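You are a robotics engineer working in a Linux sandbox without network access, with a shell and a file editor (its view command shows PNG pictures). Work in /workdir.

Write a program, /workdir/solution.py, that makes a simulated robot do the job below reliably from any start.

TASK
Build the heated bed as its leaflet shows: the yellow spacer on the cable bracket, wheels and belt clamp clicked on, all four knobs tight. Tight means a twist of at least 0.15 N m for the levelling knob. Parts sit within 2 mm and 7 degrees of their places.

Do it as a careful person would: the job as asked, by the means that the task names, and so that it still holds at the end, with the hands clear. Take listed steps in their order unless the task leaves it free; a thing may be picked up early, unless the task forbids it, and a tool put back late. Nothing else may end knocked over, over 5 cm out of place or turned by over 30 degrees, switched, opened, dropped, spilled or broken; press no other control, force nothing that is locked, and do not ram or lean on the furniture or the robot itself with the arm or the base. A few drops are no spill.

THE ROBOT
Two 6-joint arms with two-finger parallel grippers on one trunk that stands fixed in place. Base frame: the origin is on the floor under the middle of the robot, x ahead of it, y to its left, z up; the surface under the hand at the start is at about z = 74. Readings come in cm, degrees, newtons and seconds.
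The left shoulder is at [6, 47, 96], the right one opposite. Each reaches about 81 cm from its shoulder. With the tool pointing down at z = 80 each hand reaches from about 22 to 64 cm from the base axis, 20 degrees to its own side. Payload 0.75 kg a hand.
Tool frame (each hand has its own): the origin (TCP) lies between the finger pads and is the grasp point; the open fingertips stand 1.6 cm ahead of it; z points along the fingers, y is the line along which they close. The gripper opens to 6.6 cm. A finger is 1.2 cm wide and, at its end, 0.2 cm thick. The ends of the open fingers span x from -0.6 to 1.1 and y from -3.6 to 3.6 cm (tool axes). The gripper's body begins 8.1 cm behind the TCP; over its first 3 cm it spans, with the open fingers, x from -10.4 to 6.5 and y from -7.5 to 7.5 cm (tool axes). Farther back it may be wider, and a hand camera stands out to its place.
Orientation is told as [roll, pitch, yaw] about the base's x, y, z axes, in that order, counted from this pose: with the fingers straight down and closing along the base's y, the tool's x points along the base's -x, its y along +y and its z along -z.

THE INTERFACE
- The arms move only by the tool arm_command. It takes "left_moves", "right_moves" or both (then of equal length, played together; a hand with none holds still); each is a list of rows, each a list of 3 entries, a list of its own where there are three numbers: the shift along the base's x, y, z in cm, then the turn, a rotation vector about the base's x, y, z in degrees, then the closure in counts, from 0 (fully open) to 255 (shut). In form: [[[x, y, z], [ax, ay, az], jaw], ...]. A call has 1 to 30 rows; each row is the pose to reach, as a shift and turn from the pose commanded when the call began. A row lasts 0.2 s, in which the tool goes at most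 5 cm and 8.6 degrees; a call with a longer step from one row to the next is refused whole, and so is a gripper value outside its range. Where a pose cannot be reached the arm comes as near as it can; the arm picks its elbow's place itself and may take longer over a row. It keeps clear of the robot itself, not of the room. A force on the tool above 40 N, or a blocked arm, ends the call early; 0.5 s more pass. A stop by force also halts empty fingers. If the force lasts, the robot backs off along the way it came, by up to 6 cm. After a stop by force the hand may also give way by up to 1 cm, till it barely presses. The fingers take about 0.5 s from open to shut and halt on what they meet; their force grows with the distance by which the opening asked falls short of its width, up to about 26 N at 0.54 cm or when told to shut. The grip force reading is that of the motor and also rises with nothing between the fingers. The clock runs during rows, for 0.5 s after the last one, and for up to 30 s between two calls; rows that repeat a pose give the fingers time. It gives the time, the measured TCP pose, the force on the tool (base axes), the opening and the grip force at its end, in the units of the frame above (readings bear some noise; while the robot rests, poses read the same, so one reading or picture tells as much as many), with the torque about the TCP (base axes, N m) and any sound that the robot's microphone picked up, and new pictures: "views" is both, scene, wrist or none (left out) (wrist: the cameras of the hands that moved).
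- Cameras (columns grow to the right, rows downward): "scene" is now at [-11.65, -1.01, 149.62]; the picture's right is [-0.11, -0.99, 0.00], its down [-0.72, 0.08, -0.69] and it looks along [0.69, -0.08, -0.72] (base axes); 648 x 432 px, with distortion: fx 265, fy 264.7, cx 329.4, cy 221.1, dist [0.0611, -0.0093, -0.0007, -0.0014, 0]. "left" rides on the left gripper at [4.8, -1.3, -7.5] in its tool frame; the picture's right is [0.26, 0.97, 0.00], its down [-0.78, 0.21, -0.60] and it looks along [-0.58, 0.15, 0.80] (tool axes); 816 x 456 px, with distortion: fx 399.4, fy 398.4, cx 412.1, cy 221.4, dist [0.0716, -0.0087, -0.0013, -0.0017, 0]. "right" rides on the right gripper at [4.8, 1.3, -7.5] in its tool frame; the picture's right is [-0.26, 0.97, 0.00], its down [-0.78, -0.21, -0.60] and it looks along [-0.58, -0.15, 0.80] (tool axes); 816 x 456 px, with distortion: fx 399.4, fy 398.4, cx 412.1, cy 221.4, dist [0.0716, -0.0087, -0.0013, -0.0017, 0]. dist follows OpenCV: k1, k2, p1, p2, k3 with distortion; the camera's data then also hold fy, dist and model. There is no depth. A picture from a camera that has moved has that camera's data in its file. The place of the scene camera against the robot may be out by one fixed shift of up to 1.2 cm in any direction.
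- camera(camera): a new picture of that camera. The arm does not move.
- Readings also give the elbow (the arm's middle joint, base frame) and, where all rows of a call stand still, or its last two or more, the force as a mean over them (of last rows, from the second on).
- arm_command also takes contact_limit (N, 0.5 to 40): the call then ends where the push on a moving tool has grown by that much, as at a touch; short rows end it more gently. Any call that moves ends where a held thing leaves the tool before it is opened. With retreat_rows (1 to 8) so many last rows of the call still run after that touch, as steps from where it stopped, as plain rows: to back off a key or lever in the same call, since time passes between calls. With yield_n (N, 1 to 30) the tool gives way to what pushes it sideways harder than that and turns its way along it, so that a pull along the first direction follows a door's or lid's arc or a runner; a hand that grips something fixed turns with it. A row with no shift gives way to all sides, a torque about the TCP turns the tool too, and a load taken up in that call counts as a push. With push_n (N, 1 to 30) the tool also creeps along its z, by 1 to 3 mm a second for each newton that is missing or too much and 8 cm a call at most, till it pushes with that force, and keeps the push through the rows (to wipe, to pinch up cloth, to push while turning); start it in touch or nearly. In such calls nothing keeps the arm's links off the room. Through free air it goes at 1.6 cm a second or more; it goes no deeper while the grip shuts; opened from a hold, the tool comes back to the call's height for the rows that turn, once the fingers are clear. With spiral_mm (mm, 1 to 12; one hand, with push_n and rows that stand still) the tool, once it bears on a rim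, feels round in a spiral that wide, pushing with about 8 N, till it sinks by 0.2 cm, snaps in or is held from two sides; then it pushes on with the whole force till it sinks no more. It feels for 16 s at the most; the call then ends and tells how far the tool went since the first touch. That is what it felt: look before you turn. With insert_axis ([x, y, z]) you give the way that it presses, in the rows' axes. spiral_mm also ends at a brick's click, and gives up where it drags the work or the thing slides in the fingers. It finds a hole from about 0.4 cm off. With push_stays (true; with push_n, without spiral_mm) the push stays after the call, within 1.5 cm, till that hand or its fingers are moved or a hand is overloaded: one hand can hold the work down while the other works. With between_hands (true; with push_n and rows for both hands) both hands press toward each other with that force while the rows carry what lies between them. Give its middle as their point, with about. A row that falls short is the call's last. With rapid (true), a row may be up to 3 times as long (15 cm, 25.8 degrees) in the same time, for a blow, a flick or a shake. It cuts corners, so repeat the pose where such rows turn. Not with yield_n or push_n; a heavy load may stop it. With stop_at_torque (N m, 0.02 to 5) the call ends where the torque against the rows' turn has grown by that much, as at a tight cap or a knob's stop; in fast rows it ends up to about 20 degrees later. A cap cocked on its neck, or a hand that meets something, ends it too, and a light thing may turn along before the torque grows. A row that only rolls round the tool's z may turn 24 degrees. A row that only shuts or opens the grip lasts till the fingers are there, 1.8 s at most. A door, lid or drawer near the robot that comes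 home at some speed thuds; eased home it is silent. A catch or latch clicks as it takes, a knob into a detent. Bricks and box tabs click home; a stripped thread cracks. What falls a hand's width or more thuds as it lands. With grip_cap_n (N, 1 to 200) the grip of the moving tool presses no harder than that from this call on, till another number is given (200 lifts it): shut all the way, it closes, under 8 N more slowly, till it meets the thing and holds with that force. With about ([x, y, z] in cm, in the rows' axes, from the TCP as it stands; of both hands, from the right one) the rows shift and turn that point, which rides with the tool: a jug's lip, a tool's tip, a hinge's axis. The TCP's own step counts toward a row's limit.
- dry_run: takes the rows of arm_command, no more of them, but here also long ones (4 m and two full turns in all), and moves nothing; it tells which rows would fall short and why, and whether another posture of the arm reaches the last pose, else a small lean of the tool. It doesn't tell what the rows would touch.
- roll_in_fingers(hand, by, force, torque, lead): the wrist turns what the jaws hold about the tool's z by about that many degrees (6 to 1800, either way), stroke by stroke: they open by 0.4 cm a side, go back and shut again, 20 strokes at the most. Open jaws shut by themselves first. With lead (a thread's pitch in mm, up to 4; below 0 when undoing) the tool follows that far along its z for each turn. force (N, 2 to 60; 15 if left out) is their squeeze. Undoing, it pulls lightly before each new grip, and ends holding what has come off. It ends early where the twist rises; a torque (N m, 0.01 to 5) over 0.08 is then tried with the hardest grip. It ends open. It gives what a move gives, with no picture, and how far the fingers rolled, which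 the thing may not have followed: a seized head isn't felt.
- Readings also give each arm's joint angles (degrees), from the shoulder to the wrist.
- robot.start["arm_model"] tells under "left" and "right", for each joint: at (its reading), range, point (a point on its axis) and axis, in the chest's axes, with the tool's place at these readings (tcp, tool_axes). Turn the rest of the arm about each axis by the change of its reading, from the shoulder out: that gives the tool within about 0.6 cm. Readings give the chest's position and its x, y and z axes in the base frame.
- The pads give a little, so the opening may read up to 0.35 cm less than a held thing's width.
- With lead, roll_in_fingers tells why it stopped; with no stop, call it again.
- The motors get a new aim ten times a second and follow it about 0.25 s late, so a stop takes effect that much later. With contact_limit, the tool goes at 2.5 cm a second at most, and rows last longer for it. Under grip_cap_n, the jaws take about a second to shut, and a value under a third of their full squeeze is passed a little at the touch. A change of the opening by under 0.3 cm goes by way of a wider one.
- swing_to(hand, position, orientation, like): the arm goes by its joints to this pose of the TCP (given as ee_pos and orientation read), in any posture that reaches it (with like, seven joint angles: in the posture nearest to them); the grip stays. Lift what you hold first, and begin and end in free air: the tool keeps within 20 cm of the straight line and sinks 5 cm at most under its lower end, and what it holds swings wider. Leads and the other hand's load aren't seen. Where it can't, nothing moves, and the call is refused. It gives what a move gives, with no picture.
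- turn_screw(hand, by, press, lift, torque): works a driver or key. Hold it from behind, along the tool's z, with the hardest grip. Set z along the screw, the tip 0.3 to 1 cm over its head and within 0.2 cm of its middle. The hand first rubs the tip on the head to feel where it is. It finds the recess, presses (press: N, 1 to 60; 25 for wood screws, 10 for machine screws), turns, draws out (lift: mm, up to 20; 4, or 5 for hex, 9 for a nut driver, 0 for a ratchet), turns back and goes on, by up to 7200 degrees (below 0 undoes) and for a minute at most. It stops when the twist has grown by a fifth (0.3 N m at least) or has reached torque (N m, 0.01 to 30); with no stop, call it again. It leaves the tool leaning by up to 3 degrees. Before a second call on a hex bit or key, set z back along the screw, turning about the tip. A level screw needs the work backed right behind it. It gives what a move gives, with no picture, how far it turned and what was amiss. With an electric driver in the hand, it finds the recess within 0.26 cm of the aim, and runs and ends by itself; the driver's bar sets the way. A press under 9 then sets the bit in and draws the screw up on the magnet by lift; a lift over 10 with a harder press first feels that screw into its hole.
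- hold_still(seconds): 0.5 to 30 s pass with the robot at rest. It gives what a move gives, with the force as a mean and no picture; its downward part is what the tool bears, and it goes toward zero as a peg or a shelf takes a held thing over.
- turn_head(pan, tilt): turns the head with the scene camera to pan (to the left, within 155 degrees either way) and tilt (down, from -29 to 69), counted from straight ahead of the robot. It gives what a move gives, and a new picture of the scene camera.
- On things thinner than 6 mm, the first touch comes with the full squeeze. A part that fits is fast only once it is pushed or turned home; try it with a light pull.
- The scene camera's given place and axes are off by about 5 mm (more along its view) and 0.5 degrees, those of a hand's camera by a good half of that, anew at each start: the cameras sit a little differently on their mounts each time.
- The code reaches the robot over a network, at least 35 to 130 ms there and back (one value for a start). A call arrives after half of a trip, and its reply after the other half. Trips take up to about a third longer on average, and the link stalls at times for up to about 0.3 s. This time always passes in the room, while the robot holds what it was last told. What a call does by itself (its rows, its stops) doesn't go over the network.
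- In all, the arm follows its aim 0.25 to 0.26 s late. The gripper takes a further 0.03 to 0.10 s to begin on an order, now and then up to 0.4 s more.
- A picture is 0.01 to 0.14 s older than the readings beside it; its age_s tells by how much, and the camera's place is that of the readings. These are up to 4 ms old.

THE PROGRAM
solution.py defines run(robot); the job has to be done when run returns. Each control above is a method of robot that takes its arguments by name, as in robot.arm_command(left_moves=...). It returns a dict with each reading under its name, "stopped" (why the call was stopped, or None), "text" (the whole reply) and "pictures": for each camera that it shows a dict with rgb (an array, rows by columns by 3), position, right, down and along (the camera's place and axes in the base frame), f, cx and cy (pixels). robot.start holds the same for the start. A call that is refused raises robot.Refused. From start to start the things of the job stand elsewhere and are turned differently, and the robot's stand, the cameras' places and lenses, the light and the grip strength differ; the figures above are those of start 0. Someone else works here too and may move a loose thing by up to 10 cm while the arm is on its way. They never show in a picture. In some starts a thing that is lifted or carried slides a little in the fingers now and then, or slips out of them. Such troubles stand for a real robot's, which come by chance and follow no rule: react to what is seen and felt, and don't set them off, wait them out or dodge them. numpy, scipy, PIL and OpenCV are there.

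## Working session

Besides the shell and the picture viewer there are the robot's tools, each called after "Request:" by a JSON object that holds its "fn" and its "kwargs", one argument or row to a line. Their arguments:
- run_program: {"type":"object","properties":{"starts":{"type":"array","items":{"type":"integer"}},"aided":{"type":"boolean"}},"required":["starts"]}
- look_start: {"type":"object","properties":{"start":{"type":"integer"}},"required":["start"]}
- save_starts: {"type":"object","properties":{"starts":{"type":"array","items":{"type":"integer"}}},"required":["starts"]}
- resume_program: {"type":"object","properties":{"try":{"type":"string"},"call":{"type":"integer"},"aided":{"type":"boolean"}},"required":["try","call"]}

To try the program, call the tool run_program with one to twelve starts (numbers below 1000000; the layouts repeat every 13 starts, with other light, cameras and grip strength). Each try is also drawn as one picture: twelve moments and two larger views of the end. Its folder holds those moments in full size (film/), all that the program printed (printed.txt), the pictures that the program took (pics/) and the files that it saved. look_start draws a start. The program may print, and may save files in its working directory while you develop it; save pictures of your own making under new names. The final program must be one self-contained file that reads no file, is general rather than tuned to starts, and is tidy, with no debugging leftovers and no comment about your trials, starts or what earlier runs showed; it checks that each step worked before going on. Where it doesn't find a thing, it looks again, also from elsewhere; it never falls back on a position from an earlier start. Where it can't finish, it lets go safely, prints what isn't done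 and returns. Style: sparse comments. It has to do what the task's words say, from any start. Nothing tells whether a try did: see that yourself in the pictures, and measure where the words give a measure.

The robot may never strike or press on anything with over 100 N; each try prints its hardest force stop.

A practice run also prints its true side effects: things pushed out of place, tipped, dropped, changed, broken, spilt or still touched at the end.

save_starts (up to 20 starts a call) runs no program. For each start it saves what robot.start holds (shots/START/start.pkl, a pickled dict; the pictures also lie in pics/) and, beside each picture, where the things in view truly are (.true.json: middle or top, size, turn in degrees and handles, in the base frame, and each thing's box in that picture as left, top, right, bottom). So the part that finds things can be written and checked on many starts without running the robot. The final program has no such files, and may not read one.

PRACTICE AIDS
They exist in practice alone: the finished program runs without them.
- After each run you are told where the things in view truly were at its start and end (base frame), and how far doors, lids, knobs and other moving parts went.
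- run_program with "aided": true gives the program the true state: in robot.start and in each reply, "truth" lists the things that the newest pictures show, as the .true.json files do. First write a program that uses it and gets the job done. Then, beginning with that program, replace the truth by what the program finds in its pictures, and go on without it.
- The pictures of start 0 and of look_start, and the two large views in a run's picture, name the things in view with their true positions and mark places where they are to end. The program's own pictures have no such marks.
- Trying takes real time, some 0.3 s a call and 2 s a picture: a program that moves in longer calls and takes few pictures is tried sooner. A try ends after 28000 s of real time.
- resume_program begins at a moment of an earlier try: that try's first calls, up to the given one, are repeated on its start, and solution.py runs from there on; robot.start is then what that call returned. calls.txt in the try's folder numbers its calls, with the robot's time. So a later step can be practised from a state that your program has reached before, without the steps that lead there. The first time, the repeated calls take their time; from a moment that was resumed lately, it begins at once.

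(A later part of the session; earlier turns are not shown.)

Request:
{"fn": "resume_program", "kwargs": {
  "try": "009_start0",
  "call": 36
}}

```text
start 0: the program ran to its end; ended at 346 s after 148 calls; force stops 0; side effects: none; picture: runs/013_start0/film.png
truly, at the start (base frame, cm): heated bed plate middle [36.0, 4.5, 75.8], turned -91.0 degrees; cable bracket middle [53.1, 14.9, 74.7], turned -87.0 degrees; short bed spacer middle [57.4, 9.3, 74.7], turned -109.0 degrees; tall bed spacer middle [60.5, -21.3, 74.9], turned -31.0 degrees; tall bed spacer middle [52.4, 4.3, 74.9], turned 23.0 degrees; tall bed spacer middle [47.5, -18.6, 74.9], turned -135.0 degrees; bed carriage middle [44.9, 32.7, 76.2], turned -95.0 degrees; rail wheel middle [43.4, -12.3, 74.5], turned -124.0 degrees; rail wheel middle [34.3, -12.8, 74.5], turned 86.0 degrees; rail wheel middle [49.9, -24.7, 74.5], turned -108.0 degrees; rail wheel middle [43.2, -26.3, 74.5], turned -156.0 degrees; belt clamp middle [54.5, -28.5, 74.7], turned -38.0 degrees; levelling knob middle [26.0, -23.7, 74.7], turned -173.0 degrees; levelling knob middle [24.5, -33.2, 74.7], turned 155.0 degrees; levelling knob middle [60.3, -7.2, 74.7], turned 77.0 degrees; levelling knob middle [37.8, -37.1, 74.7], turned -100.0 degrees
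truly, at the end (base frame, cm): heated bed plate middle [36.0, 4.5, 75.8], turned -91.0 degrees; cable bracket middle [53.1, 14.9, 74.7], turned -87.0 degrees; short bed spacer middle [57.4, 9.3, 74.7], turned -109.0 degrees; tall bed spacer middle [52.4, 4.3, 74.9], turned 23.0 degrees; tall bed spacer middle [47.5, -18.6, 74.9], turned -135.0 degrees; bed carriage middle [44.9, 32.7, 76.2], turned -95.0 degrees; rail wheel middle [43.4, -12.3, 74.5], turned -124.0 degrees; rail wheel middle [34.3, -12.8, 74.5], turned 86.0 degrees; rail wheel middle [49.9, -24.7, 74.5], turned -108.0 degrees; rail wheel middle [43.2, -26.3, 74.5], turned -156.0 degrees; belt clamp middle [54.5, -28.5, 74.7], turned -38.0 degrees; levelling knob middle [26.0, -23.7, 74.7], turned -173.0 degrees; levelling knob middle [24.5, -33.2, 74.7], turned 155.0 degrees; levelling knob middle [60.3, -7.2, 74.7], turned 77.0 degrees; levelling knob middle [37.8, -37.1, 74.7], turned -100.0 degrees; green lead middle [32.4, 49.0, 74.3]
```

```bash
cd /workdir && cut -c1-160 runs/013*/out.txt
```

```text
[10] [1.5, 1.5, 1, 0.5] mean [-0.44 -0.28 -1.13] std mm [0.47 0.22 0.98]
[18] [2.5, 2.5, 1.7, 0.85] mean [-0.46 -0.1  -1.19] std mm [0.43 1.3  1.34]
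[26] [2.5, 2.5, 1.25] mean [-0.44  0.03 -1.09] std mm [0.86 0.43 1.75]
[34] [3, 3, 1.5] mean [-0.39  0.02 -0.91] std mm [0.3  0.55 1.02]
[42] [3, 3] mean [-0.42  0.12 -0.92] std mm [0.43 0.56 0.74]
[50] [3, 3, 3, 2, 1] mean [-0.42  0.17 -0.88] std mm [0.53 0.67 0.51]
[58] [2.5, 2.5, 2.5, 1.5, 0.5] mean [-0.49  0.15 -0.94] std mm [0.49 0.63 0.53]
[66] [2.5, 2.5, 2.5, 2, 1.5, 1, 0.5] mean [-0.47 -0.03 -0.93] std mm [0.11 0.51 0.44]
[74] [4, 4, 4, 2.6, 1.3] mean [-0.46  0.16 -0.87] std mm [0.42 0.87 0.53]
[84] [1.5, 1.5, 1, 0.5] mean [-0.48 -0.19 -0.85] std mm [0.3  0.57 0.67]
[92] [2.5, 2.5, 1.7, 0.85] mean [-0.4  -0.11 -0.71] std mm [0.23 0.59 0.28]
[100] [2.5, 2.5, 1.25] mean [-0.46  0.1  -0.72] std mm [0.2  0.58 0.49]
[108] [3, 3, 1.5] mean [-0.47  0.08 -0.73] std mm [0.49 0.33 0.31]
[116] [3, 3] mean [-0.49  0.09 -0.72] std mm [0.76 0.41 0.53]
[124] [3, 3, 3, 2, 1] mean [-0.45 -0.   -0.73] std mm [0.34 0.52 0.39]
[132] [2.5, 2.5, 2.5, 1.5, 0.5] mean [-0.47 -0.09 -0.75] std mm [0.31 0.52 0.43]
[140] [2.5, 2.5, 2.5, 2, 1.5, 1, 0.5] mean [-0.44 -0.07 -0.74] std mm [0.22 0.36 0.31]
[148] [4, 4, 4, 2.6, 1.3] mean [-0.41  0.01 -0.71] std mm [0.44 0.39 0.34]
```

```bash
cd /workdir && ls && wc -l src/*.py dev/*.py
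```

```text
__pycache__
dev
pics
runs
shots
solution.py
src
start0
   136 src/s1_geom.py
   112 src/s2_shape.py
   167 src/s3_parts.py
   176 src/s4_vision.py
   232 src/s5_arm.py
    42 src/s6_calib.py
    82 src/s7_world.py
   222 src/s8_job.py
    35 dev/an1.py
    17 dev/an2.py
    13 dev/an3.py
    34 dev/an4.py
    20 dev/an5.py
    33 dev/an6.py
    49 dev/an7.py
    11 dev/an8.py
    76 dev/base0.py
    13 dev/calib_store.py
    69 dev/dv.py
    41 dev/e1.py
    25 dev/e2.py
    28 dev/e3.py
    42 dev/e4.py
    13 dev/e5.py
     7 dev/e6.py
    21 dev/e7.py
    17 dev/e8.py
    11 dev/e9.py
    25 dev/fing.py
    17 dev/geo.py
    41 dev/h2.py
    37 dev/harness.py
    23 dev/lay.py
    53 dev/models.py
    16 dev/mont.py
    17 dev/rect0.py
     5 dev/show.py
  1978 total
```

```bash
cd /workdir && cat src/s1_geom.py src/s2_shape.py src/s3_parts.py
```

```text
"""Assembles the heated bed: bracket, spacers, carriage, wheels, belt clamp, knobs.

Units are cm and degrees. Poses are 4x4 matrices in the base frame.
"""
import itertools

import cv2
import numpy as np
from scipy.optimize import least_squares
from scipy.spatial import ConvexHull
from scipy.spatial.transform import Rotation

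# ---------------------------------------------------------------- geometry

UP = np.array([0.0, 0.0, 1.0])
TOOL_DOWN = np.diag([-1.0, 1.0, -1.0])
norm = np.linalg.norm
inv = np.linalg.inv


def turn(vector):
    return cv2.Rodrigues(np.radians(np.asarray(vector, float)))[0]


def turn_of(R):
    return Rotation.from_matrix(R).as_rotvec(degrees=True)


def rot_y(angle):
    c, s = np.cos(np.radians(angle)), np.sin(np.radians(angle))
    return np.array([[c, 0, s], [0, 1, 0], [-s, 0, c]])


def rot_z(angle):
    c, s = np.cos(np.radians(angle)), np.sin(np.radians(angle))
    return np.array([[c, -s, 0], [s, c, 0], [0, 0, 1]])


def pose(position=(0, 0, 0), R=None):
    T = np.eye(4)
    T[:3, 3] = position
    if R is not None:
        T[:3, :3] = R
    return T


def flat(x, y, z, yaw=0.0):
    return pose((x, y, z), rot_z(yaw))


def apply(T, points):
    return np.asarray(points, float) @ T[:3, :3].T + T[:3, 3]


def shifted(T, shift):
    return pose(T[:3, 3] + shift, T[:3, :3])


def nudged(T, delta):
    """T shifted by delta[:3] and turned about its own origin by delta[3:]."""
    return pose(T[:3, 3] + delta[:3], turn(delta[3:]) @ T[:3, :3])


def difference(A, B):
    return np.r_[A[:3, 3] - B[:3, 3], turn_of(A[:3, :3] @ B[:3, :3].T)]


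def heading(v):
    return float(np.degrees(np.arctan2(v[1], v[0])))


def yaw_of(T):
    return heading(T[:3, 0])


def tilt_of(T):
    return float(np.degrees(np.arccos(np.clip(T[2, 2], -1, 1))))


def wrap(angle, period=360.0):
    return (angle + period / 2) % period - period / 2


def unit(v):
    return v / np.maximum(norm(v, axis=-1, keepdims=True), 1e-9)


def onto(a, b):
    """The least rotation that takes direction a to direction b."""
    axis = np.cross(a, b)
    return turn(unit(axis) * np.degrees(np.arctan2(norm(axis), a @ b)))


# ---------------------------------------------------------------- kinematics

UPPER_ARM, FOREARM, HAND, ELBOW_OFFSET = 30.59, 30.0, 19.975, 11.22
REACH = 59.6
TABLE, CRUISE = 74.0, 83.0


def shoulder(side):
    """side is 1 for the right arm and -1 for the left one."""
    return np.array([6.0, -47.0 * side, 96.0])


def chain(side, q):
    """Tool pose, and a point on each joint's axis with that axis."""
    base = shoulder(side)
    A = rot_z(side * q[0])
    elbow = base + (A @ rot_y(q[1] + ELBOW_OFFSET))[:, 2] * UPPER_ARM
    B = A @ rot_y(q[1] + q[2])
    wrist = elbow + B[:, 2] * FOREARM
    C = B @ rot_z(side * q[3])
    R = C @ rot_y(q[4]) @ rot_z(side * q[5])
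    points = np.array([base, base, elbow, wrist, wrist, wrist])
    axes = np.array([side * UP, A[:, 1], A[:, 1], side * B[:, 2], C[:, 1], side * R[:, 2]])
    return pose(wrist + R[:, 2] * HAND, R), points, axes


def forward(side, q):
    return chain(side, q)[0]


def stretch(side, T):
    return norm(T[:3, 3] - T[:3, 2] * HAND - shoulder(side))


def joints(side, T):
    w = T[:3, 3] - T[:3, 2] * HAND - shoulder(side)
    d = np.clip(norm(w), 1.0, UPPER_ARM + FOREARM - 1e-3)
    bend = np.degrees(np.arccos((d * d - UPPER_ARM ** 2 - FOREARM ** 2) / (2 * UPPER_ARM * FOREARM)))
    rise = np.degrees(np.arccos(w[2] / norm(w))
                      - np.arccos((d * d + UPPER_ARM ** 2 - FOREARM ** 2) / (2 * UPPER_ARM * d)))
    W = (rot_z(heading(w)) @ rot_y(rise + bend)).T @ T[:3, :3]
    return np.array([side * heading(w), rise - ELBOW_OFFSET, bend + ELBOW_OFFSET, side * heading(W[:, 2]),
                     np.degrees(np.arccos(W[2, 2])), side * heading([-W[2, 0], W[2, 1]])])


# ---------------------------------------------------------------- shapes

def hull_planes(points):
    planes = ConvexHull(np.asarray(points, float)).equations
    return planes[np.unique(planes.round(4), axis=0, return_index=True)[1]]


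def circle(centre, radius, count, start=0.0, sweep=360.0):
    closed = abs(sweep) >= 360
    a = np.radians(start + np.linspace(0, sweep, count, endpoint=not closed))
    return np.c_[centre[0] + radius * np.cos(a), centre[1] + radius * np.sin(a)]


def rectangle(x0, x1, y0, y1):
    return np.array([[x0, y0], [x1, y0], [x1, y1], [x0, y1]], float)


def rounded(before, centre, radius, after):
    """The outline from one corner round a disc, anticlockwise, to another corner."""
    first, last = (heading(p - centre) + sign * np.degrees(np.arccos(radius / norm(p - centre)))
                   for p, sign in ((np.array(before), 1), (np.array(after), -1)))
    return np.vstack([before, circle(centre, radius, 9, first, (last - first) % 360), after])


class Shape:
    """Edge samples that a camera can match, and convex solids that hide them.

    A sample holds: point (3), tangent (3), lighter side (1 left of the tangent seen from
    above, -1 right, 0 unknown), and whether it is fine detail.
    """

    def __init__(self):
        self.samples = np.zeros((0, 8))
        self.rods = []
        self.corners, self.solids = [], []

    def solid(self, corners):
        self.corners.append(np.asarray(corners, float))
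        self.solids.append(hull_planes(corners))

    def add(self, points, tangents, light=0, fine=False):
        rows = np.zeros((len(points), 8))
        rows[:, :3], rows[:, 3:6], rows[:, 6], rows[:, 7] = points, tangents, light, fine
        self.samples = np.vstack([self.samples, rows])

    def line(self, a, b, count, **kind):
        a, b = np.asarray(a, float), np.asarray(b, float)
        self.add(a + np.outer((np.arange(count) + 0.5) / count, b - a), unit(b - a), **kind)

    def loop(self, corners, z, count, closed=True, **kind):
        corners = np.c_[corners, np.full(len(corners), z)]
        for k in range(len(corners) - (not closed)):
            self.line(corners[k], corners[(k + 1) % len(corners)], count, **kind)

    def ring(self, centre, radius, z, count, start=0.0, sweep=360.0, **kind):
        rim = circle(centre, radius, count, start, sweep)
        out = unit(rim - centre)
        self.add(np.c_[rim, np.full(count, z)], np.c_[-out[:, 1], out[:, 0], np.zeros(count)], **kind)

    def block(self, corners, z0, z1):
        self.solid([(x, y, z) for x, y in corners for z in (z0, z1)])

    def box(self, corners, z0, z1, count, **kind):
        self.block(corners, z0, z1)
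        self.loop(corners, z0, count, **kind)
        self.loop(corners, z1, count, **kind)
        for x, y in corners:
            self.line((x, y, z0), (x, y, z1), max(2, count // 2), **kind)

    def rod(self, centre, radius, z0, z1, count, fine=False):
        self.block(circle(centre, radius, 20), z0, z1)
        self.rods.append((centre[0], centre[1], radius, z0, z1, count, fine))

    def joined(self, other, T):
        """This shape with another one that stands upright on it at T."""
        both = Shape()
        rows = other.samples.copy()
        rows[:, :3], rows[:, 3:6] = apply(T, rows[:, :3]), rows[:, 3:6] @ T[:3, :3].T
        both.samples = np.vstack([self.samples, rows])
        both.rods = self.rods + [(*apply(T, (x, y, 0))[:2], radius, z0 + T[2, 3], z1 + T[2, 3], count, fine)
                                 for x, y, radius, z0, z1, count, fine in other.rods]
        both.corners = self.corners + [apply(T, corners) for corners in other.corners]
        both.solids = self.solids + [planes @ inv(T) for planes in other.solids]
        return both

    def seen_from(self, eye):
        """All samples, with the two outlines that each rod has from the eye."""
        rows = [self.samples]
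        for x, y, radius, z0, z1, count, fine in self.rods:
            away = np.array([eye[0] - x, eye[1] - y])
            half = np.degrees(np.arccos(min(1.0, radius / max(norm(away), 1e-6))))
            for px, py in circle((x, y), radius, 2, heading(away) - half, 2 * half):
                row = np.tile([px, py, 0, 0, 0, 1, 0, fine], (count, 1))
                row[:, 2] = z0 + (z1 - z0) * (np.arange(count) + 0.5) / count
                rows.append(row)
        return np.vstack(rows)


def hidden(eye, points, solids, margin):
    """Which points have one of the solids, grown by the margin, between them and the eye."""
    rays = points - eye
    covered = np.zeros(len(points), bool)
    for planes in solids:
        rate = rays @ planes[:, :3].T
        gap = margin - planes[:, :3] @ eye - planes[:, 3]
        along = gap / np.where(np.abs(rate) < 1e-9, 1e-9, rate)
        enter = np.where(rate <= -1e-9, along, 0.0).max(axis=1)
        leave = np.where(rate > -1e-9, along, 1.0).min(axis=1)
        covered |= (enter < leave) & (enter < 1)
    return covered


# ---------------------------------------------------------------- the kit and the gripper

PLATE_HALF, PLATE_TOP, SCREW_TOP = 11.75, 0.3, 3.6
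SCREWS = np.array([(-8.5, 8.5), (8.5, 8.5), (8.5, -8.5), (-8.5, -8.5)])
STUDS = np.array([(-3.1, 4.0), (3.1, 4.0), (3.1, -4.0), (-3.1, -4.0)])
CARRIAGE_TOP, STUD_SHOULDER, STUD_TOP, PIN_TOP = 0.4, 1.1, 2.1, 1.1
FINGERTIP, PAD_MIDDLE, OPEN = 1.6, 0.35, 6.6


def plate_shape():
    """Its y axis points to the edge with the connector, which stands beside the first screw."""
    shape = Shape()
    outline = rectangle(-PLATE_HALF, PLATE_HALF, -PLATE_HALF, PLATE_HALF)
    shape.block(outline, 0, PLATE_TOP)
    shape.loop(outline, PLATE_TOP, 36, light=-1)
    for screw in SCREWS:
        shape.rod(screw, 0.195, PLATE_TOP + 0.1, SCREW_TOP - 0.1, 7)
    connector = rectangle(-6.6, -5.0, 9.12, 10.12)
    shape.box(connector, PLATE_TOP, 0.92, 4, fine=True)
    shape.block(connector, 0.92, 1.12)
    lanes = np.linspace(7.084, -7.042, 25)
    for k, y in enumerate(lanes):
        for sign in (1, -1):
            shape.line((-9.8, y - 0.15 * sign, PLATE_TOP), (9.8, y - 0.15 * sign, PLATE_TOP), 12,
                       light=sign, fine=True)
        if k < 24:
            end = (-1) ** k
            shape.line((10.5 * end, lanes[k + 1], PLATE_TOP), (10.5 * end, y, PLATE_TOP), 3, light=end, fine=True)
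            shape.line((10.2 * end, lanes[k + 1], PLATE_TOP), (10.2 * end, y, PLATE_TOP), 1, light=-end, fine=True)
    return shape


def carriage_shape():
    """The two pins stand on its y axis."""
    shape = Shape()
    arm = rounded((4.78, 3.11), SCREWS[1], 1.18, (3.9, 5.58))
    mirrors = np.sign(SCREWS)
    shape.block(np.vstack([arm[[0, -1]] * mirror for mirror in mirrors]), 0, CARRIAGE_TOP)
    for mirror, screw, stud in zip(mirrors, SCREWS, STUDS):
        shape.block(arm * mirror, 0, CARRIAGE_TOP)
        shape.loop(arm[:2] * mirror, CARRIAGE_TOP, 12, closed=False)
        shape.loop(arm[1:-1] * mirror, CARRIAGE_TOP, 1, closed=False)
        shape.loop(arm[-2:] * mirror, CARRIAGE_TOP, 12, closed=False)
        shape.ring(screw, 0.25, CARRIAGE_TOP, 8, fine=True)
        shape.box(circle(stud, 0.53, 6), CARRIAGE_TOP, STUD_SHOULDER, 1, fine=True)
        shape.rod(stud, 0.24, STUD_SHOULDER, STUD_TOP - 0.1, 4, fine=True)
    for sign in (1, -1):
        shape.loop(arm[0] * [[sign, 1], [sign, -1]], CARRIAGE_TOP, 12, closed=False)
        shape.loop(arm[-1] * [[1, sign], [-1, sign]], CARRIAGE_TOP, 14, closed=False)
        shape.rod((0, 1.1 * sign), 0.145, CARRIAGE_TOP, PIN_TOP - 0.1, 3, fine=True)
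    return shape


def bracket_shape():
    """Its origin is the hole; mounted, its axes are those of the plate."""
    shape = Shape()
    outline = np.vstack([rounded((1.4, 2.1), np.zeros(2), 1.0, (4.0, 0.1)), (4.0, 2.1)])
    shape.block(outline, 0, 0.3)
    shape.block(rectangle(1.6, 3.8, 2.1, 4.8), 0, 0.3)
    for z in (0, 0.3):
        shape.loop(outline[:2], z, 6, closed=False)
        shape.loop(outline[1:-2], z, 1, closed=False)
        shape.loop(outline[-3:], z, 7, closed=False)
        shape.line((2.0, 4.8, z), (3.4, 4.8, z), 3)
    shape.ring((0, 0), 0.225, 0.3, 10, fine=True)
    shape.loop(rectangle(1.86, 3.55, 0.55, 1.64), 0.3, 4)
    for x in (1.6, 3.4):
        shape.box(rectangle(x, x + 0.4, 2.2, 4.8), 0, 1.4, 3)
    return shape


def spacer_shape(height):
    shape = Shape()
    shape.rod((0, 0), 0.785, 0, height, 7)
    shape.ring((0, 0), 0.78, 0.02, 28)
    shape.ring((0, 0), 0.78, height, 28)
    shape.ring((0, 0), 0.225, height - 0.03, 12, fine=True, light=-1)
    return shape


def wheel_shape():
    shape = Shape()
    shape.rod((0, 0), 1.2, 0.21, 0.79, 3)
    shape.block(circle((0, 0), 1.0, 20), 0, 1.0)
    for radius, z in ((1.0, 0), (1.2, 0.21), (1.2, 0.79), (1.0, 1.0)):
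        shape.ring((0, 0), radius, z, 24)
    shape.ring((0, 0), 0.77, 1.0, 32, light=1)
    shape.ring((0, 0), 0.23, 1.0, 12, fine=True, light=-1)
    return shape


def clamp_shape():
    shape = Shape()
    shape.box(rectangle(-0.7, 0.7, -1.8, 1.8), 0, 0.8, 5)
    for x in (-0.7, 0.13):
        shape.box(rectangle(x, x + 0.57, -1.8, 1.8), 0.8, 1.4, 5)
    return shape


def knob_shape():
    shape = Shape()
    lobes = circle((0, 0), 2.25 + 0.13 * np.cos(np.arange(48) * np.pi / 2), 48)
    shape.loop(lobes, 1.4, 2)
    shape.block(circle((0, 0), 2.12, 20), 0, 1.4)
    shape.ring((0, 0), 0.395, 1.4, 16, fine=True)
    shape.ring((0, 0), 0.235, 1.4, 12, fine=True, light=-1)
    return shape


def finger_shape(width):
    wedge = ([(x, y, FINGERTIP) for x in (-0.08, 0.82) for y in (0, 0.2)]
             + [(x, y, -3.6) for x in (-2.05, 2.0) for y in (0.5, 2.2)])
    root = [(x, y, z) for x, z in ((2, -3.5), (-2.05, -3.5), (2.85, -4.5), (3.2, -5.5), (3, -6.8), (-3.3, -6.8))
            for y in (0.5 if x < 0 else 0.75, 2.3)]
    shape = Shape()
    for sign in (1, -1):
        for points in (wedge, root):
            shape.solid([(x, sign * (y + width / 2), z) for x, y, z in points])
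    return shape


def gripper_points(closed, opened):
    """Points on the fingers as they go from one opening to the other, and on the gripper's body."""
    fingers = [(0.37 + u * (0.45 + back * (0.23 if u > 0 else 0.38)), sign * y, FINGERTIP - back)
               for back in np.r_[np.arange(0, 3, 0.3), np.arange(3, 8.5, 0.7)]
               for u in np.linspace(-1, 1, 5) for sign in (1, -1)
               for y in np.linspace(closed / 2, opened / 2 + min(0.2 + 0.39 * back, 2.3), 6)]
    body = [(x, y, z) for x in np.linspace(-10.4, 6.5, 22) for y in np.linspace(-7.5, 7.5, 20)
            for z in (-8.1, -9.5, -11, -13) if z == -8.1 or x in (-10.4, 6.5) or abs(y) == 7.5]
    camera = [(x, y, -7.0) for x in (3.5, 4.5, 5.5, 6.5) for y in np.linspace(-3.5, 3.5, 9)]
    return np.array(fingers + body + camera)


class Kind:
    """A sort of part.

    It is gripped at the grip point, which lies at the height of the fingertips, by a tool that faces one of the
    headings; all are given in the part's frame. It looks the same after a turn by the period (0: any turn).
    """

    def __init__(self, name, shape, count, width, period, headings, grip=(0, 0, 0.25), pinch=PAD_MIDDLE, lean=15):
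        self.name, self.shape, self.count, self.width, self.period = name, shape, count, width, period
        self.headings, self.grip, self.pinch, self.lean = headings, np.array(grip, float), pinch, lean
        self.corners = np.vstack(shape.corners)
        self.height = self.corners[:, 2].max()
        self.middle = (self.corners.min(axis=0) + self.corners.max(axis=0)) / 2
        self.radius = norm((self.corners - self.middle)[:, :2], axis=1).max()

    def hold(self, facing, lean):
        """The tool's pose in the part's frame."""
        R = rot_z(facing) @ rot_y(-lean) @ TOOL_DOWN
        rise = 0.4 * np.cos(np.radians(lean)) + 0.35 * abs(np.sin(np.radians(lean)))
        return pose(self.grip + rise * UP - R @ [self.pinch, 0, FINGERTIP - 0.4], R)


PLATE = plate_shape()
ALL_ROUND = range(0, 360, 15)
BRACKET = Kind("bracket", bracket_shape(), 1, 2.2, 360, (90, 270), grip=(2.7, 3.3, 0.3))
SHORT_SPACER = Kind("yellow spacer", spacer_shape(1.5), 1, 1.6, 0, ALL_ROUND, grip=(0, 0, 0.4))
TALL_SPACER = Kind("orange spacer", spacer_shape(1.8), 3, 1.6, 0, ALL_ROUND, grip=(0, 0, 0.4))
CARRIAGE = Kind("carriage", carriage_shape(), 1, 2.5, 180, (0, 180), grip=(0, 0, CARRIAGE_TOP + 0.05), lean=0)
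WHEEL = Kind("wheel", wheel_shape(), 4, 2.4, 0, ALL_ROUND, grip=(0, 0, 0.2))
CLAMP = Kind("belt clamp", clamp_shape(), 1, 1.4, 180, (90, 270))
KNOB = Kind("knob", knob_shape(), 4, 4.65, 30, range(15, 360, 30), grip=(0, 0, 0.35), pinch=0.15, lean=0)
KINDS = (BRACKET, SHORT_SPACER, TALL_SPACER, CARRIAGE, WHEEL, CLAMP, KNOB)
```

```bash
cd /workdir && cat src/s4_vision.py src/s6_calib.py
```

```text
# ---------------------------------------------------------------- pictures

class View:
    """An undistorted picture, the camera's pose, and the solids known to stand in its way."""

    def __init__(self, picture, camera=None, screens=()):
        rgb = np.asarray(picture["rgb"])[:, :, :3].astype(np.float32) / 255
        self.K = np.array([[picture["f"], 0, picture["cx"]],
                           [0, picture.get("fy", picture["f"]), picture["cy"]], [0, 0, 1]])
        self.size = rgb.shape[1], rgb.shape[0]
        dist = np.asarray(picture.get("dist", np.zeros(5)), float)
        u, v = cv2.initUndistortRectifyMap(self.K, dist, None, self.K, self.size, cv2.CV_32FC1)
        self.rgb = np.clip(cv2.remap(rgb, u, v, cv2.INTER_CUBIC, borderMode=cv2.BORDER_REPLICATE), 0, 1)
        self.valid = (u > 2) & (v > 2) & (u < self.size[0] - 3) & (v < self.size[1] - 3)
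        self.lab = cv2.GaussianBlur(cv2.cvtColor(self.rgb, cv2.COLOR_RGB2Lab), (0, 0), 0.7)
        self.camera = stated_pose(picture) if camera is None else camera
        self.screens = list(screens)
        self.slopes = {}

    @property
    def eye(self):
        return self.camera[:3, 3]

    def local(self, points):
        return (points - self.eye) @ self.camera[:3, :3]

    def project(self, points):
        p = self.local(np.asarray(points, float))
        return p[..., :2] / np.maximum(p[..., 2:], 0.5) * self.K[[0, 1], [0, 1]] + self.K[:2, 2]

    def cast(self, pixels, z):
        """Where the rays through these pixels meet the level z."""
        p = (np.asarray(pixels, float) - self.K[:2, 2]) / self.K[[0, 1], [0, 1]]
        rays = np.concatenate([p, np.ones_like(p[..., :1])], axis=-1) @ self.camera[:3, :3].T
        return self.eye + rays * (z - self.eye[2]) / np.minimum(rays[..., 2:], -1e-3)

    def within(self, pixels):
        u, v = np.moveaxis(np.rint(pixels).astype(int), -1, 0)
        inside = (u >= 0) & (v >= 0) & (u < self.size[0]) & (v < self.size[1])
        return inside & self.valid[v * inside, u * inside]

    def shows(self, points, others=()):
        points = np.atleast_2d(np.asarray(points, float))
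        clear = self.within(self.project(points)) & (self.local(points)[:, 2] > 1)
        for shape, T, margin in [*self.screens, *others]:
            back = inv(T)
            clear[clear] = ~hidden(apply(back, self.eye), apply(back, points[clear]), shape.solids, margin)
        return clear

    def slope(self, blur):
        """Colour gradients, scaled so that a step gives about its height."""
        if blur not in self.slopes:
            soft = cv2.GaussianBlur(self.lab, (0, 0), blur) * float(1.25 * np.hypot(blur, 1.0))
            self.slopes[blur] = np.stack([cv2.Sobel(soft, cv2.CV_32F, 1, 0, ksize=1),
                                          cv2.Sobel(soft, cv2.CV_32F, 0, 1, ksize=1)], axis=2)
        return self.slopes[blur]


def stated_pose(picture):
    axes = np.array([picture["right"], picture["down"], picture["along"]], float).T
    u, _, vt = np.linalg.svd(axes)
    return pose(picture["position"], u @ vt)


def sample(image, pixels):
    pixels = pixels.astype(np.float32)
    return cv2.remap(image, pixels[..., 0], pixels[..., 1], cv2.INTER_LINEAR, borderMode=cv2.BORDER_REPLICATE)


def edges_in(view, shape, T, others=(), fine=True):
    """The shape's visible samples: rows of its table, points, pixels, normals and lighter sides."""
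    eye = apply(inv(T), view.eye)
    rows = shape.seen_from(eye)
    index = np.flatnonzero(fine | (rows[:, 7] == 0))
    index = index[view.shows(apply(T, rows[index, :3]), others)]
    index = index[~hidden(eye, rows[index, :3], shape.solids, -0.02)]
    points = apply(T, rows[index, :3])
    pixels = view.project(points)
    along = view.project(points + 0.01 * rows[index, 3:6] @ T[:3, :3].T) - pixels
    normals = unit(np.c_[along[:, 1], -along[:, 0]])
    return index, points, pixels, normals, rows[index, 6]


def strength(change, light):
    """How well a colour change across an edge fits it, from 0 to 1."""
    height = np.where(light == 0, norm(change, axis=-1), np.maximum(change[..., 0] * light, 0))
    return height ** 2 / (height ** 2 + 4.0 ** 2), height


def edge_peaks(view, pixels, normals, light, span):
    """Offsets along each normal at which the picture has an edge, and how clear each one is."""
    steps = np.arange(-span - 1, span + 1.01, 0.5)
    line = pixels[:, None] + steps[None, :, None] * normals[:, None]
    side = normals[:, None, ::-1] * [1, -1]
    profile = sum(sample(view.lab, line + k * side) for k in (-1.5, 0, 1.5)) / 3
    clear, height = strength(3.0 * (profile[:, 2:] - profile[:, :-2]), light[:, None])
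    before, here, after = height[:, :-2], height[:, 1:-1], height[:, 2:]
    peak = (here > before) & (here >= after) & (here > 1.2)
    offsets = steps[2:-2] + 0.25 * (before - after) / np.minimum(before - 2 * here + after, -1e-6) * peak
    return offsets, peak * clear[:, 1:-1] * np.sqrt(here / np.maximum(height.max(axis=1, keepdims=True), 1e-6))


def nearest_peak(offsets, clear, expected, width):
    score = clear * np.exp(-0.5 * ((offsets - expected[:, None]) / width) ** 2)
    best = score.argmax(axis=1)
    rows = np.arange(len(best))
    return offsets[rows, best], score[rows, best]


def pixel_rates(view, points, normals, pivot):
    """Pixels moved along the normals per cm of shift and per degree of turn about the pivot."""
    p = view.local(points)
    n = normals * view.K[[0, 1], [0, 1]] / p[:, 2:]
    push = np.c_[n, -(n * p[:, :2]).sum(axis=1) / p[:, 2]] @ view.camera[:3, :3].T
    return np.c_[push, np.radians(np.cross(points - pivot, push))]


def belief(shift, angle, axes=None):
    """Information matrix of a pose known to within these spreads along and about the axes."""
    frame = np.kron(np.eye(2), np.eye(3) if axes is None else axes)
    spread = np.r_[np.broadcast_to(shift, 3), np.broadcast_to(angle, 3)]
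    return frame @ np.diag(spread ** -2.0) @ frame.T


class Fit:
    """A fitted pose, the share of the visible edges that match, and what the picture adds to the prior."""

    def __init__(self, T, match=0.0, count=0, information=np.zeros((6, 6))):
        self.T, self.match, self.count, self.information = T, match, count, information


def fit(view, shape, T, prior, mean=None, spans=(6, 3, 2, 2), others=()):
    """Moves the shape from T until its edges lie on those of the picture."""
    mean = T if mean is None else mean
    for span in spans:
        _, points, pixels, normals, light = edges_in(view, shape, T, others, fine=span <= 3)
        if len(points) < 8:
            return Fit(T)
        offsets, clear = edge_peaks(view, pixels, normals, light, span + 1)
        rates = pixel_rates(view, points, normals, T[:3, 3])
        away, delta = difference(T, mean), np.zeros(6)
        for width in span * np.array([0.8, 0.6, 0.5, 0.4, 0.4]):
            found, weight = nearest_peak(offsets, clear, rates @ delta, width)
            scale = 1 / (0.15 * span) ** 2 / (1 + weight.sum() / 12)
            information = scale * (rates.T * weight) @ rates
            delta = np.linalg.solve(information + prior, scale * (rates.T * weight) @ found - prior @ away)
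        T = nudged(T, delta)
    return Fit(T, float(weight.mean()), len(points), information)


def sweep(view, shape, starts, shifts, blur, others=(), fine=False, most=160):
    """Scores every start pose under every shift; returns (score, pose) of each start's best, best first."""
    slope, best = view.slope(blur), []
    for T in starts:
        _, points, _, normals, light = edges_in(view, shape, T, others, fine)
        if len(points) < 8:
            continue
        some = np.linspace(0, len(points) - 1, min(most, len(points))).astype(int)
        pixels = view.project(points[some][None] + shifts[:, None])
        inside = view.within(pixels)
        u, v = np.moveaxis(np.rint(pixels).astype(int), -1, 0) * inside
        g, n = slope[v, u], normals[some].astype(np.float32)
        across = g[:, :, 0] * n[:, :1] + g[:, :, 1] * n[:, 1:]
        along = norm(g[:, :, 0] * n[:, 1:] - g[:, :, 1] * n[:, :1], axis=-1)
        height = np.maximum(strength(across, light[some])[1] - along, 0)
        score = (inside * height / (height + 10.0)).mean(axis=1)
        best.append((float(score.max()), shifted(T, shifts[score.argmax()])))
    return sorted(best, key=lambda item: -item[0])


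def grid(radius, step, axes=np.eye(3)[:2]):
    ticks = np.arange(-int(radius / step), int(radius / step) + 1) * step
    flat_grid = np.array(list(itertools.product(ticks, ticks)))
    return flat_grid[norm(flat_grid, axis=1) <= radius + 1e-6] @ axes


# ---------------------------------------------------------------- calibration

CALIBRATION_SPREAD = np.r_[1.5, 0.4, 0.4, 3, 3, 3, [0.4] * 3, [0.4] * 3, 0.3, 0.3, 0.15]


def fit_plate(view, guess, radius, others=()):
    """The plate near the guess, with a search wide enough for a camera that is off by the radius."""
    starts = [nudged(guess, np.r_[0, 0, 0, 0, 0, a * radius]) for a in (-1.2, -0.6, 0, 0.6, 1.2)]
    found = sweep(view, PLATE, starts, grid(radius, radius / 14), max(1.5, round(0.6 * radius)), others)
    if not found:
        return Fit(guess)
    prior = belief(radius / 3, radius)
    spans = [s for s in (16, 12, 8, 4) if s <= 4 * radius]
    rough = fit(view, PLATE, found[0][1], prior, guess, spans, others).T
    return fit(view, PLATE, rough, prior, guess, (3, 2, 2, 1.5), others)


def solve_calibration(arms, sights, plate):
    """Joint offsets, camera mounts and base shifts that bring all sights of the plate together."""
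    def residuals(x):
        T = nudged(plate, np.r_[x[0], x[1], 0, 0, 0, x[2]])
        errors = [x[:3] / 3]
        for k, arm in enumerate(arms):
            arm.calibrate(x[3 + 15 * k:18 + 15 * k])
            errors.append(arm.calibration / CALIBRATION_SPREAD)
        for arm, q, seen, weight in sights:
            errors.append(weight @ difference(inv(arm.tool_at(q) @ arm.mount) @ T, seen))
        return np.concatenate(errors)

    start = np.concatenate([np.zeros(3)] + [arm.calibration for arm in arms])
    x = least_squares(residuals, start, loss="soft_l1", f_scale=1.5, max_nfev=25).x
    errors = norm(residuals(x)[len(x):].reshape(-1, 6), axis=1)
    return nudged(plate, np.r_[x[0], x[1], 0, 0, 0, x[2]]), errors


def sight_of(arm, view, found):
    spread = inv(found.information + belief(2, 5)) + np.diag(np.square([0.02] * 3 + [0.08] * 3))
    frame = np.kron(np.eye(2), view.camera[:3, :3].T)
    weight = np.linalg.cholesky(inv(frame @ spread @ frame.T)).T
    return arm, arm.motors(), inv(view.camera) @ found.T, weight
```

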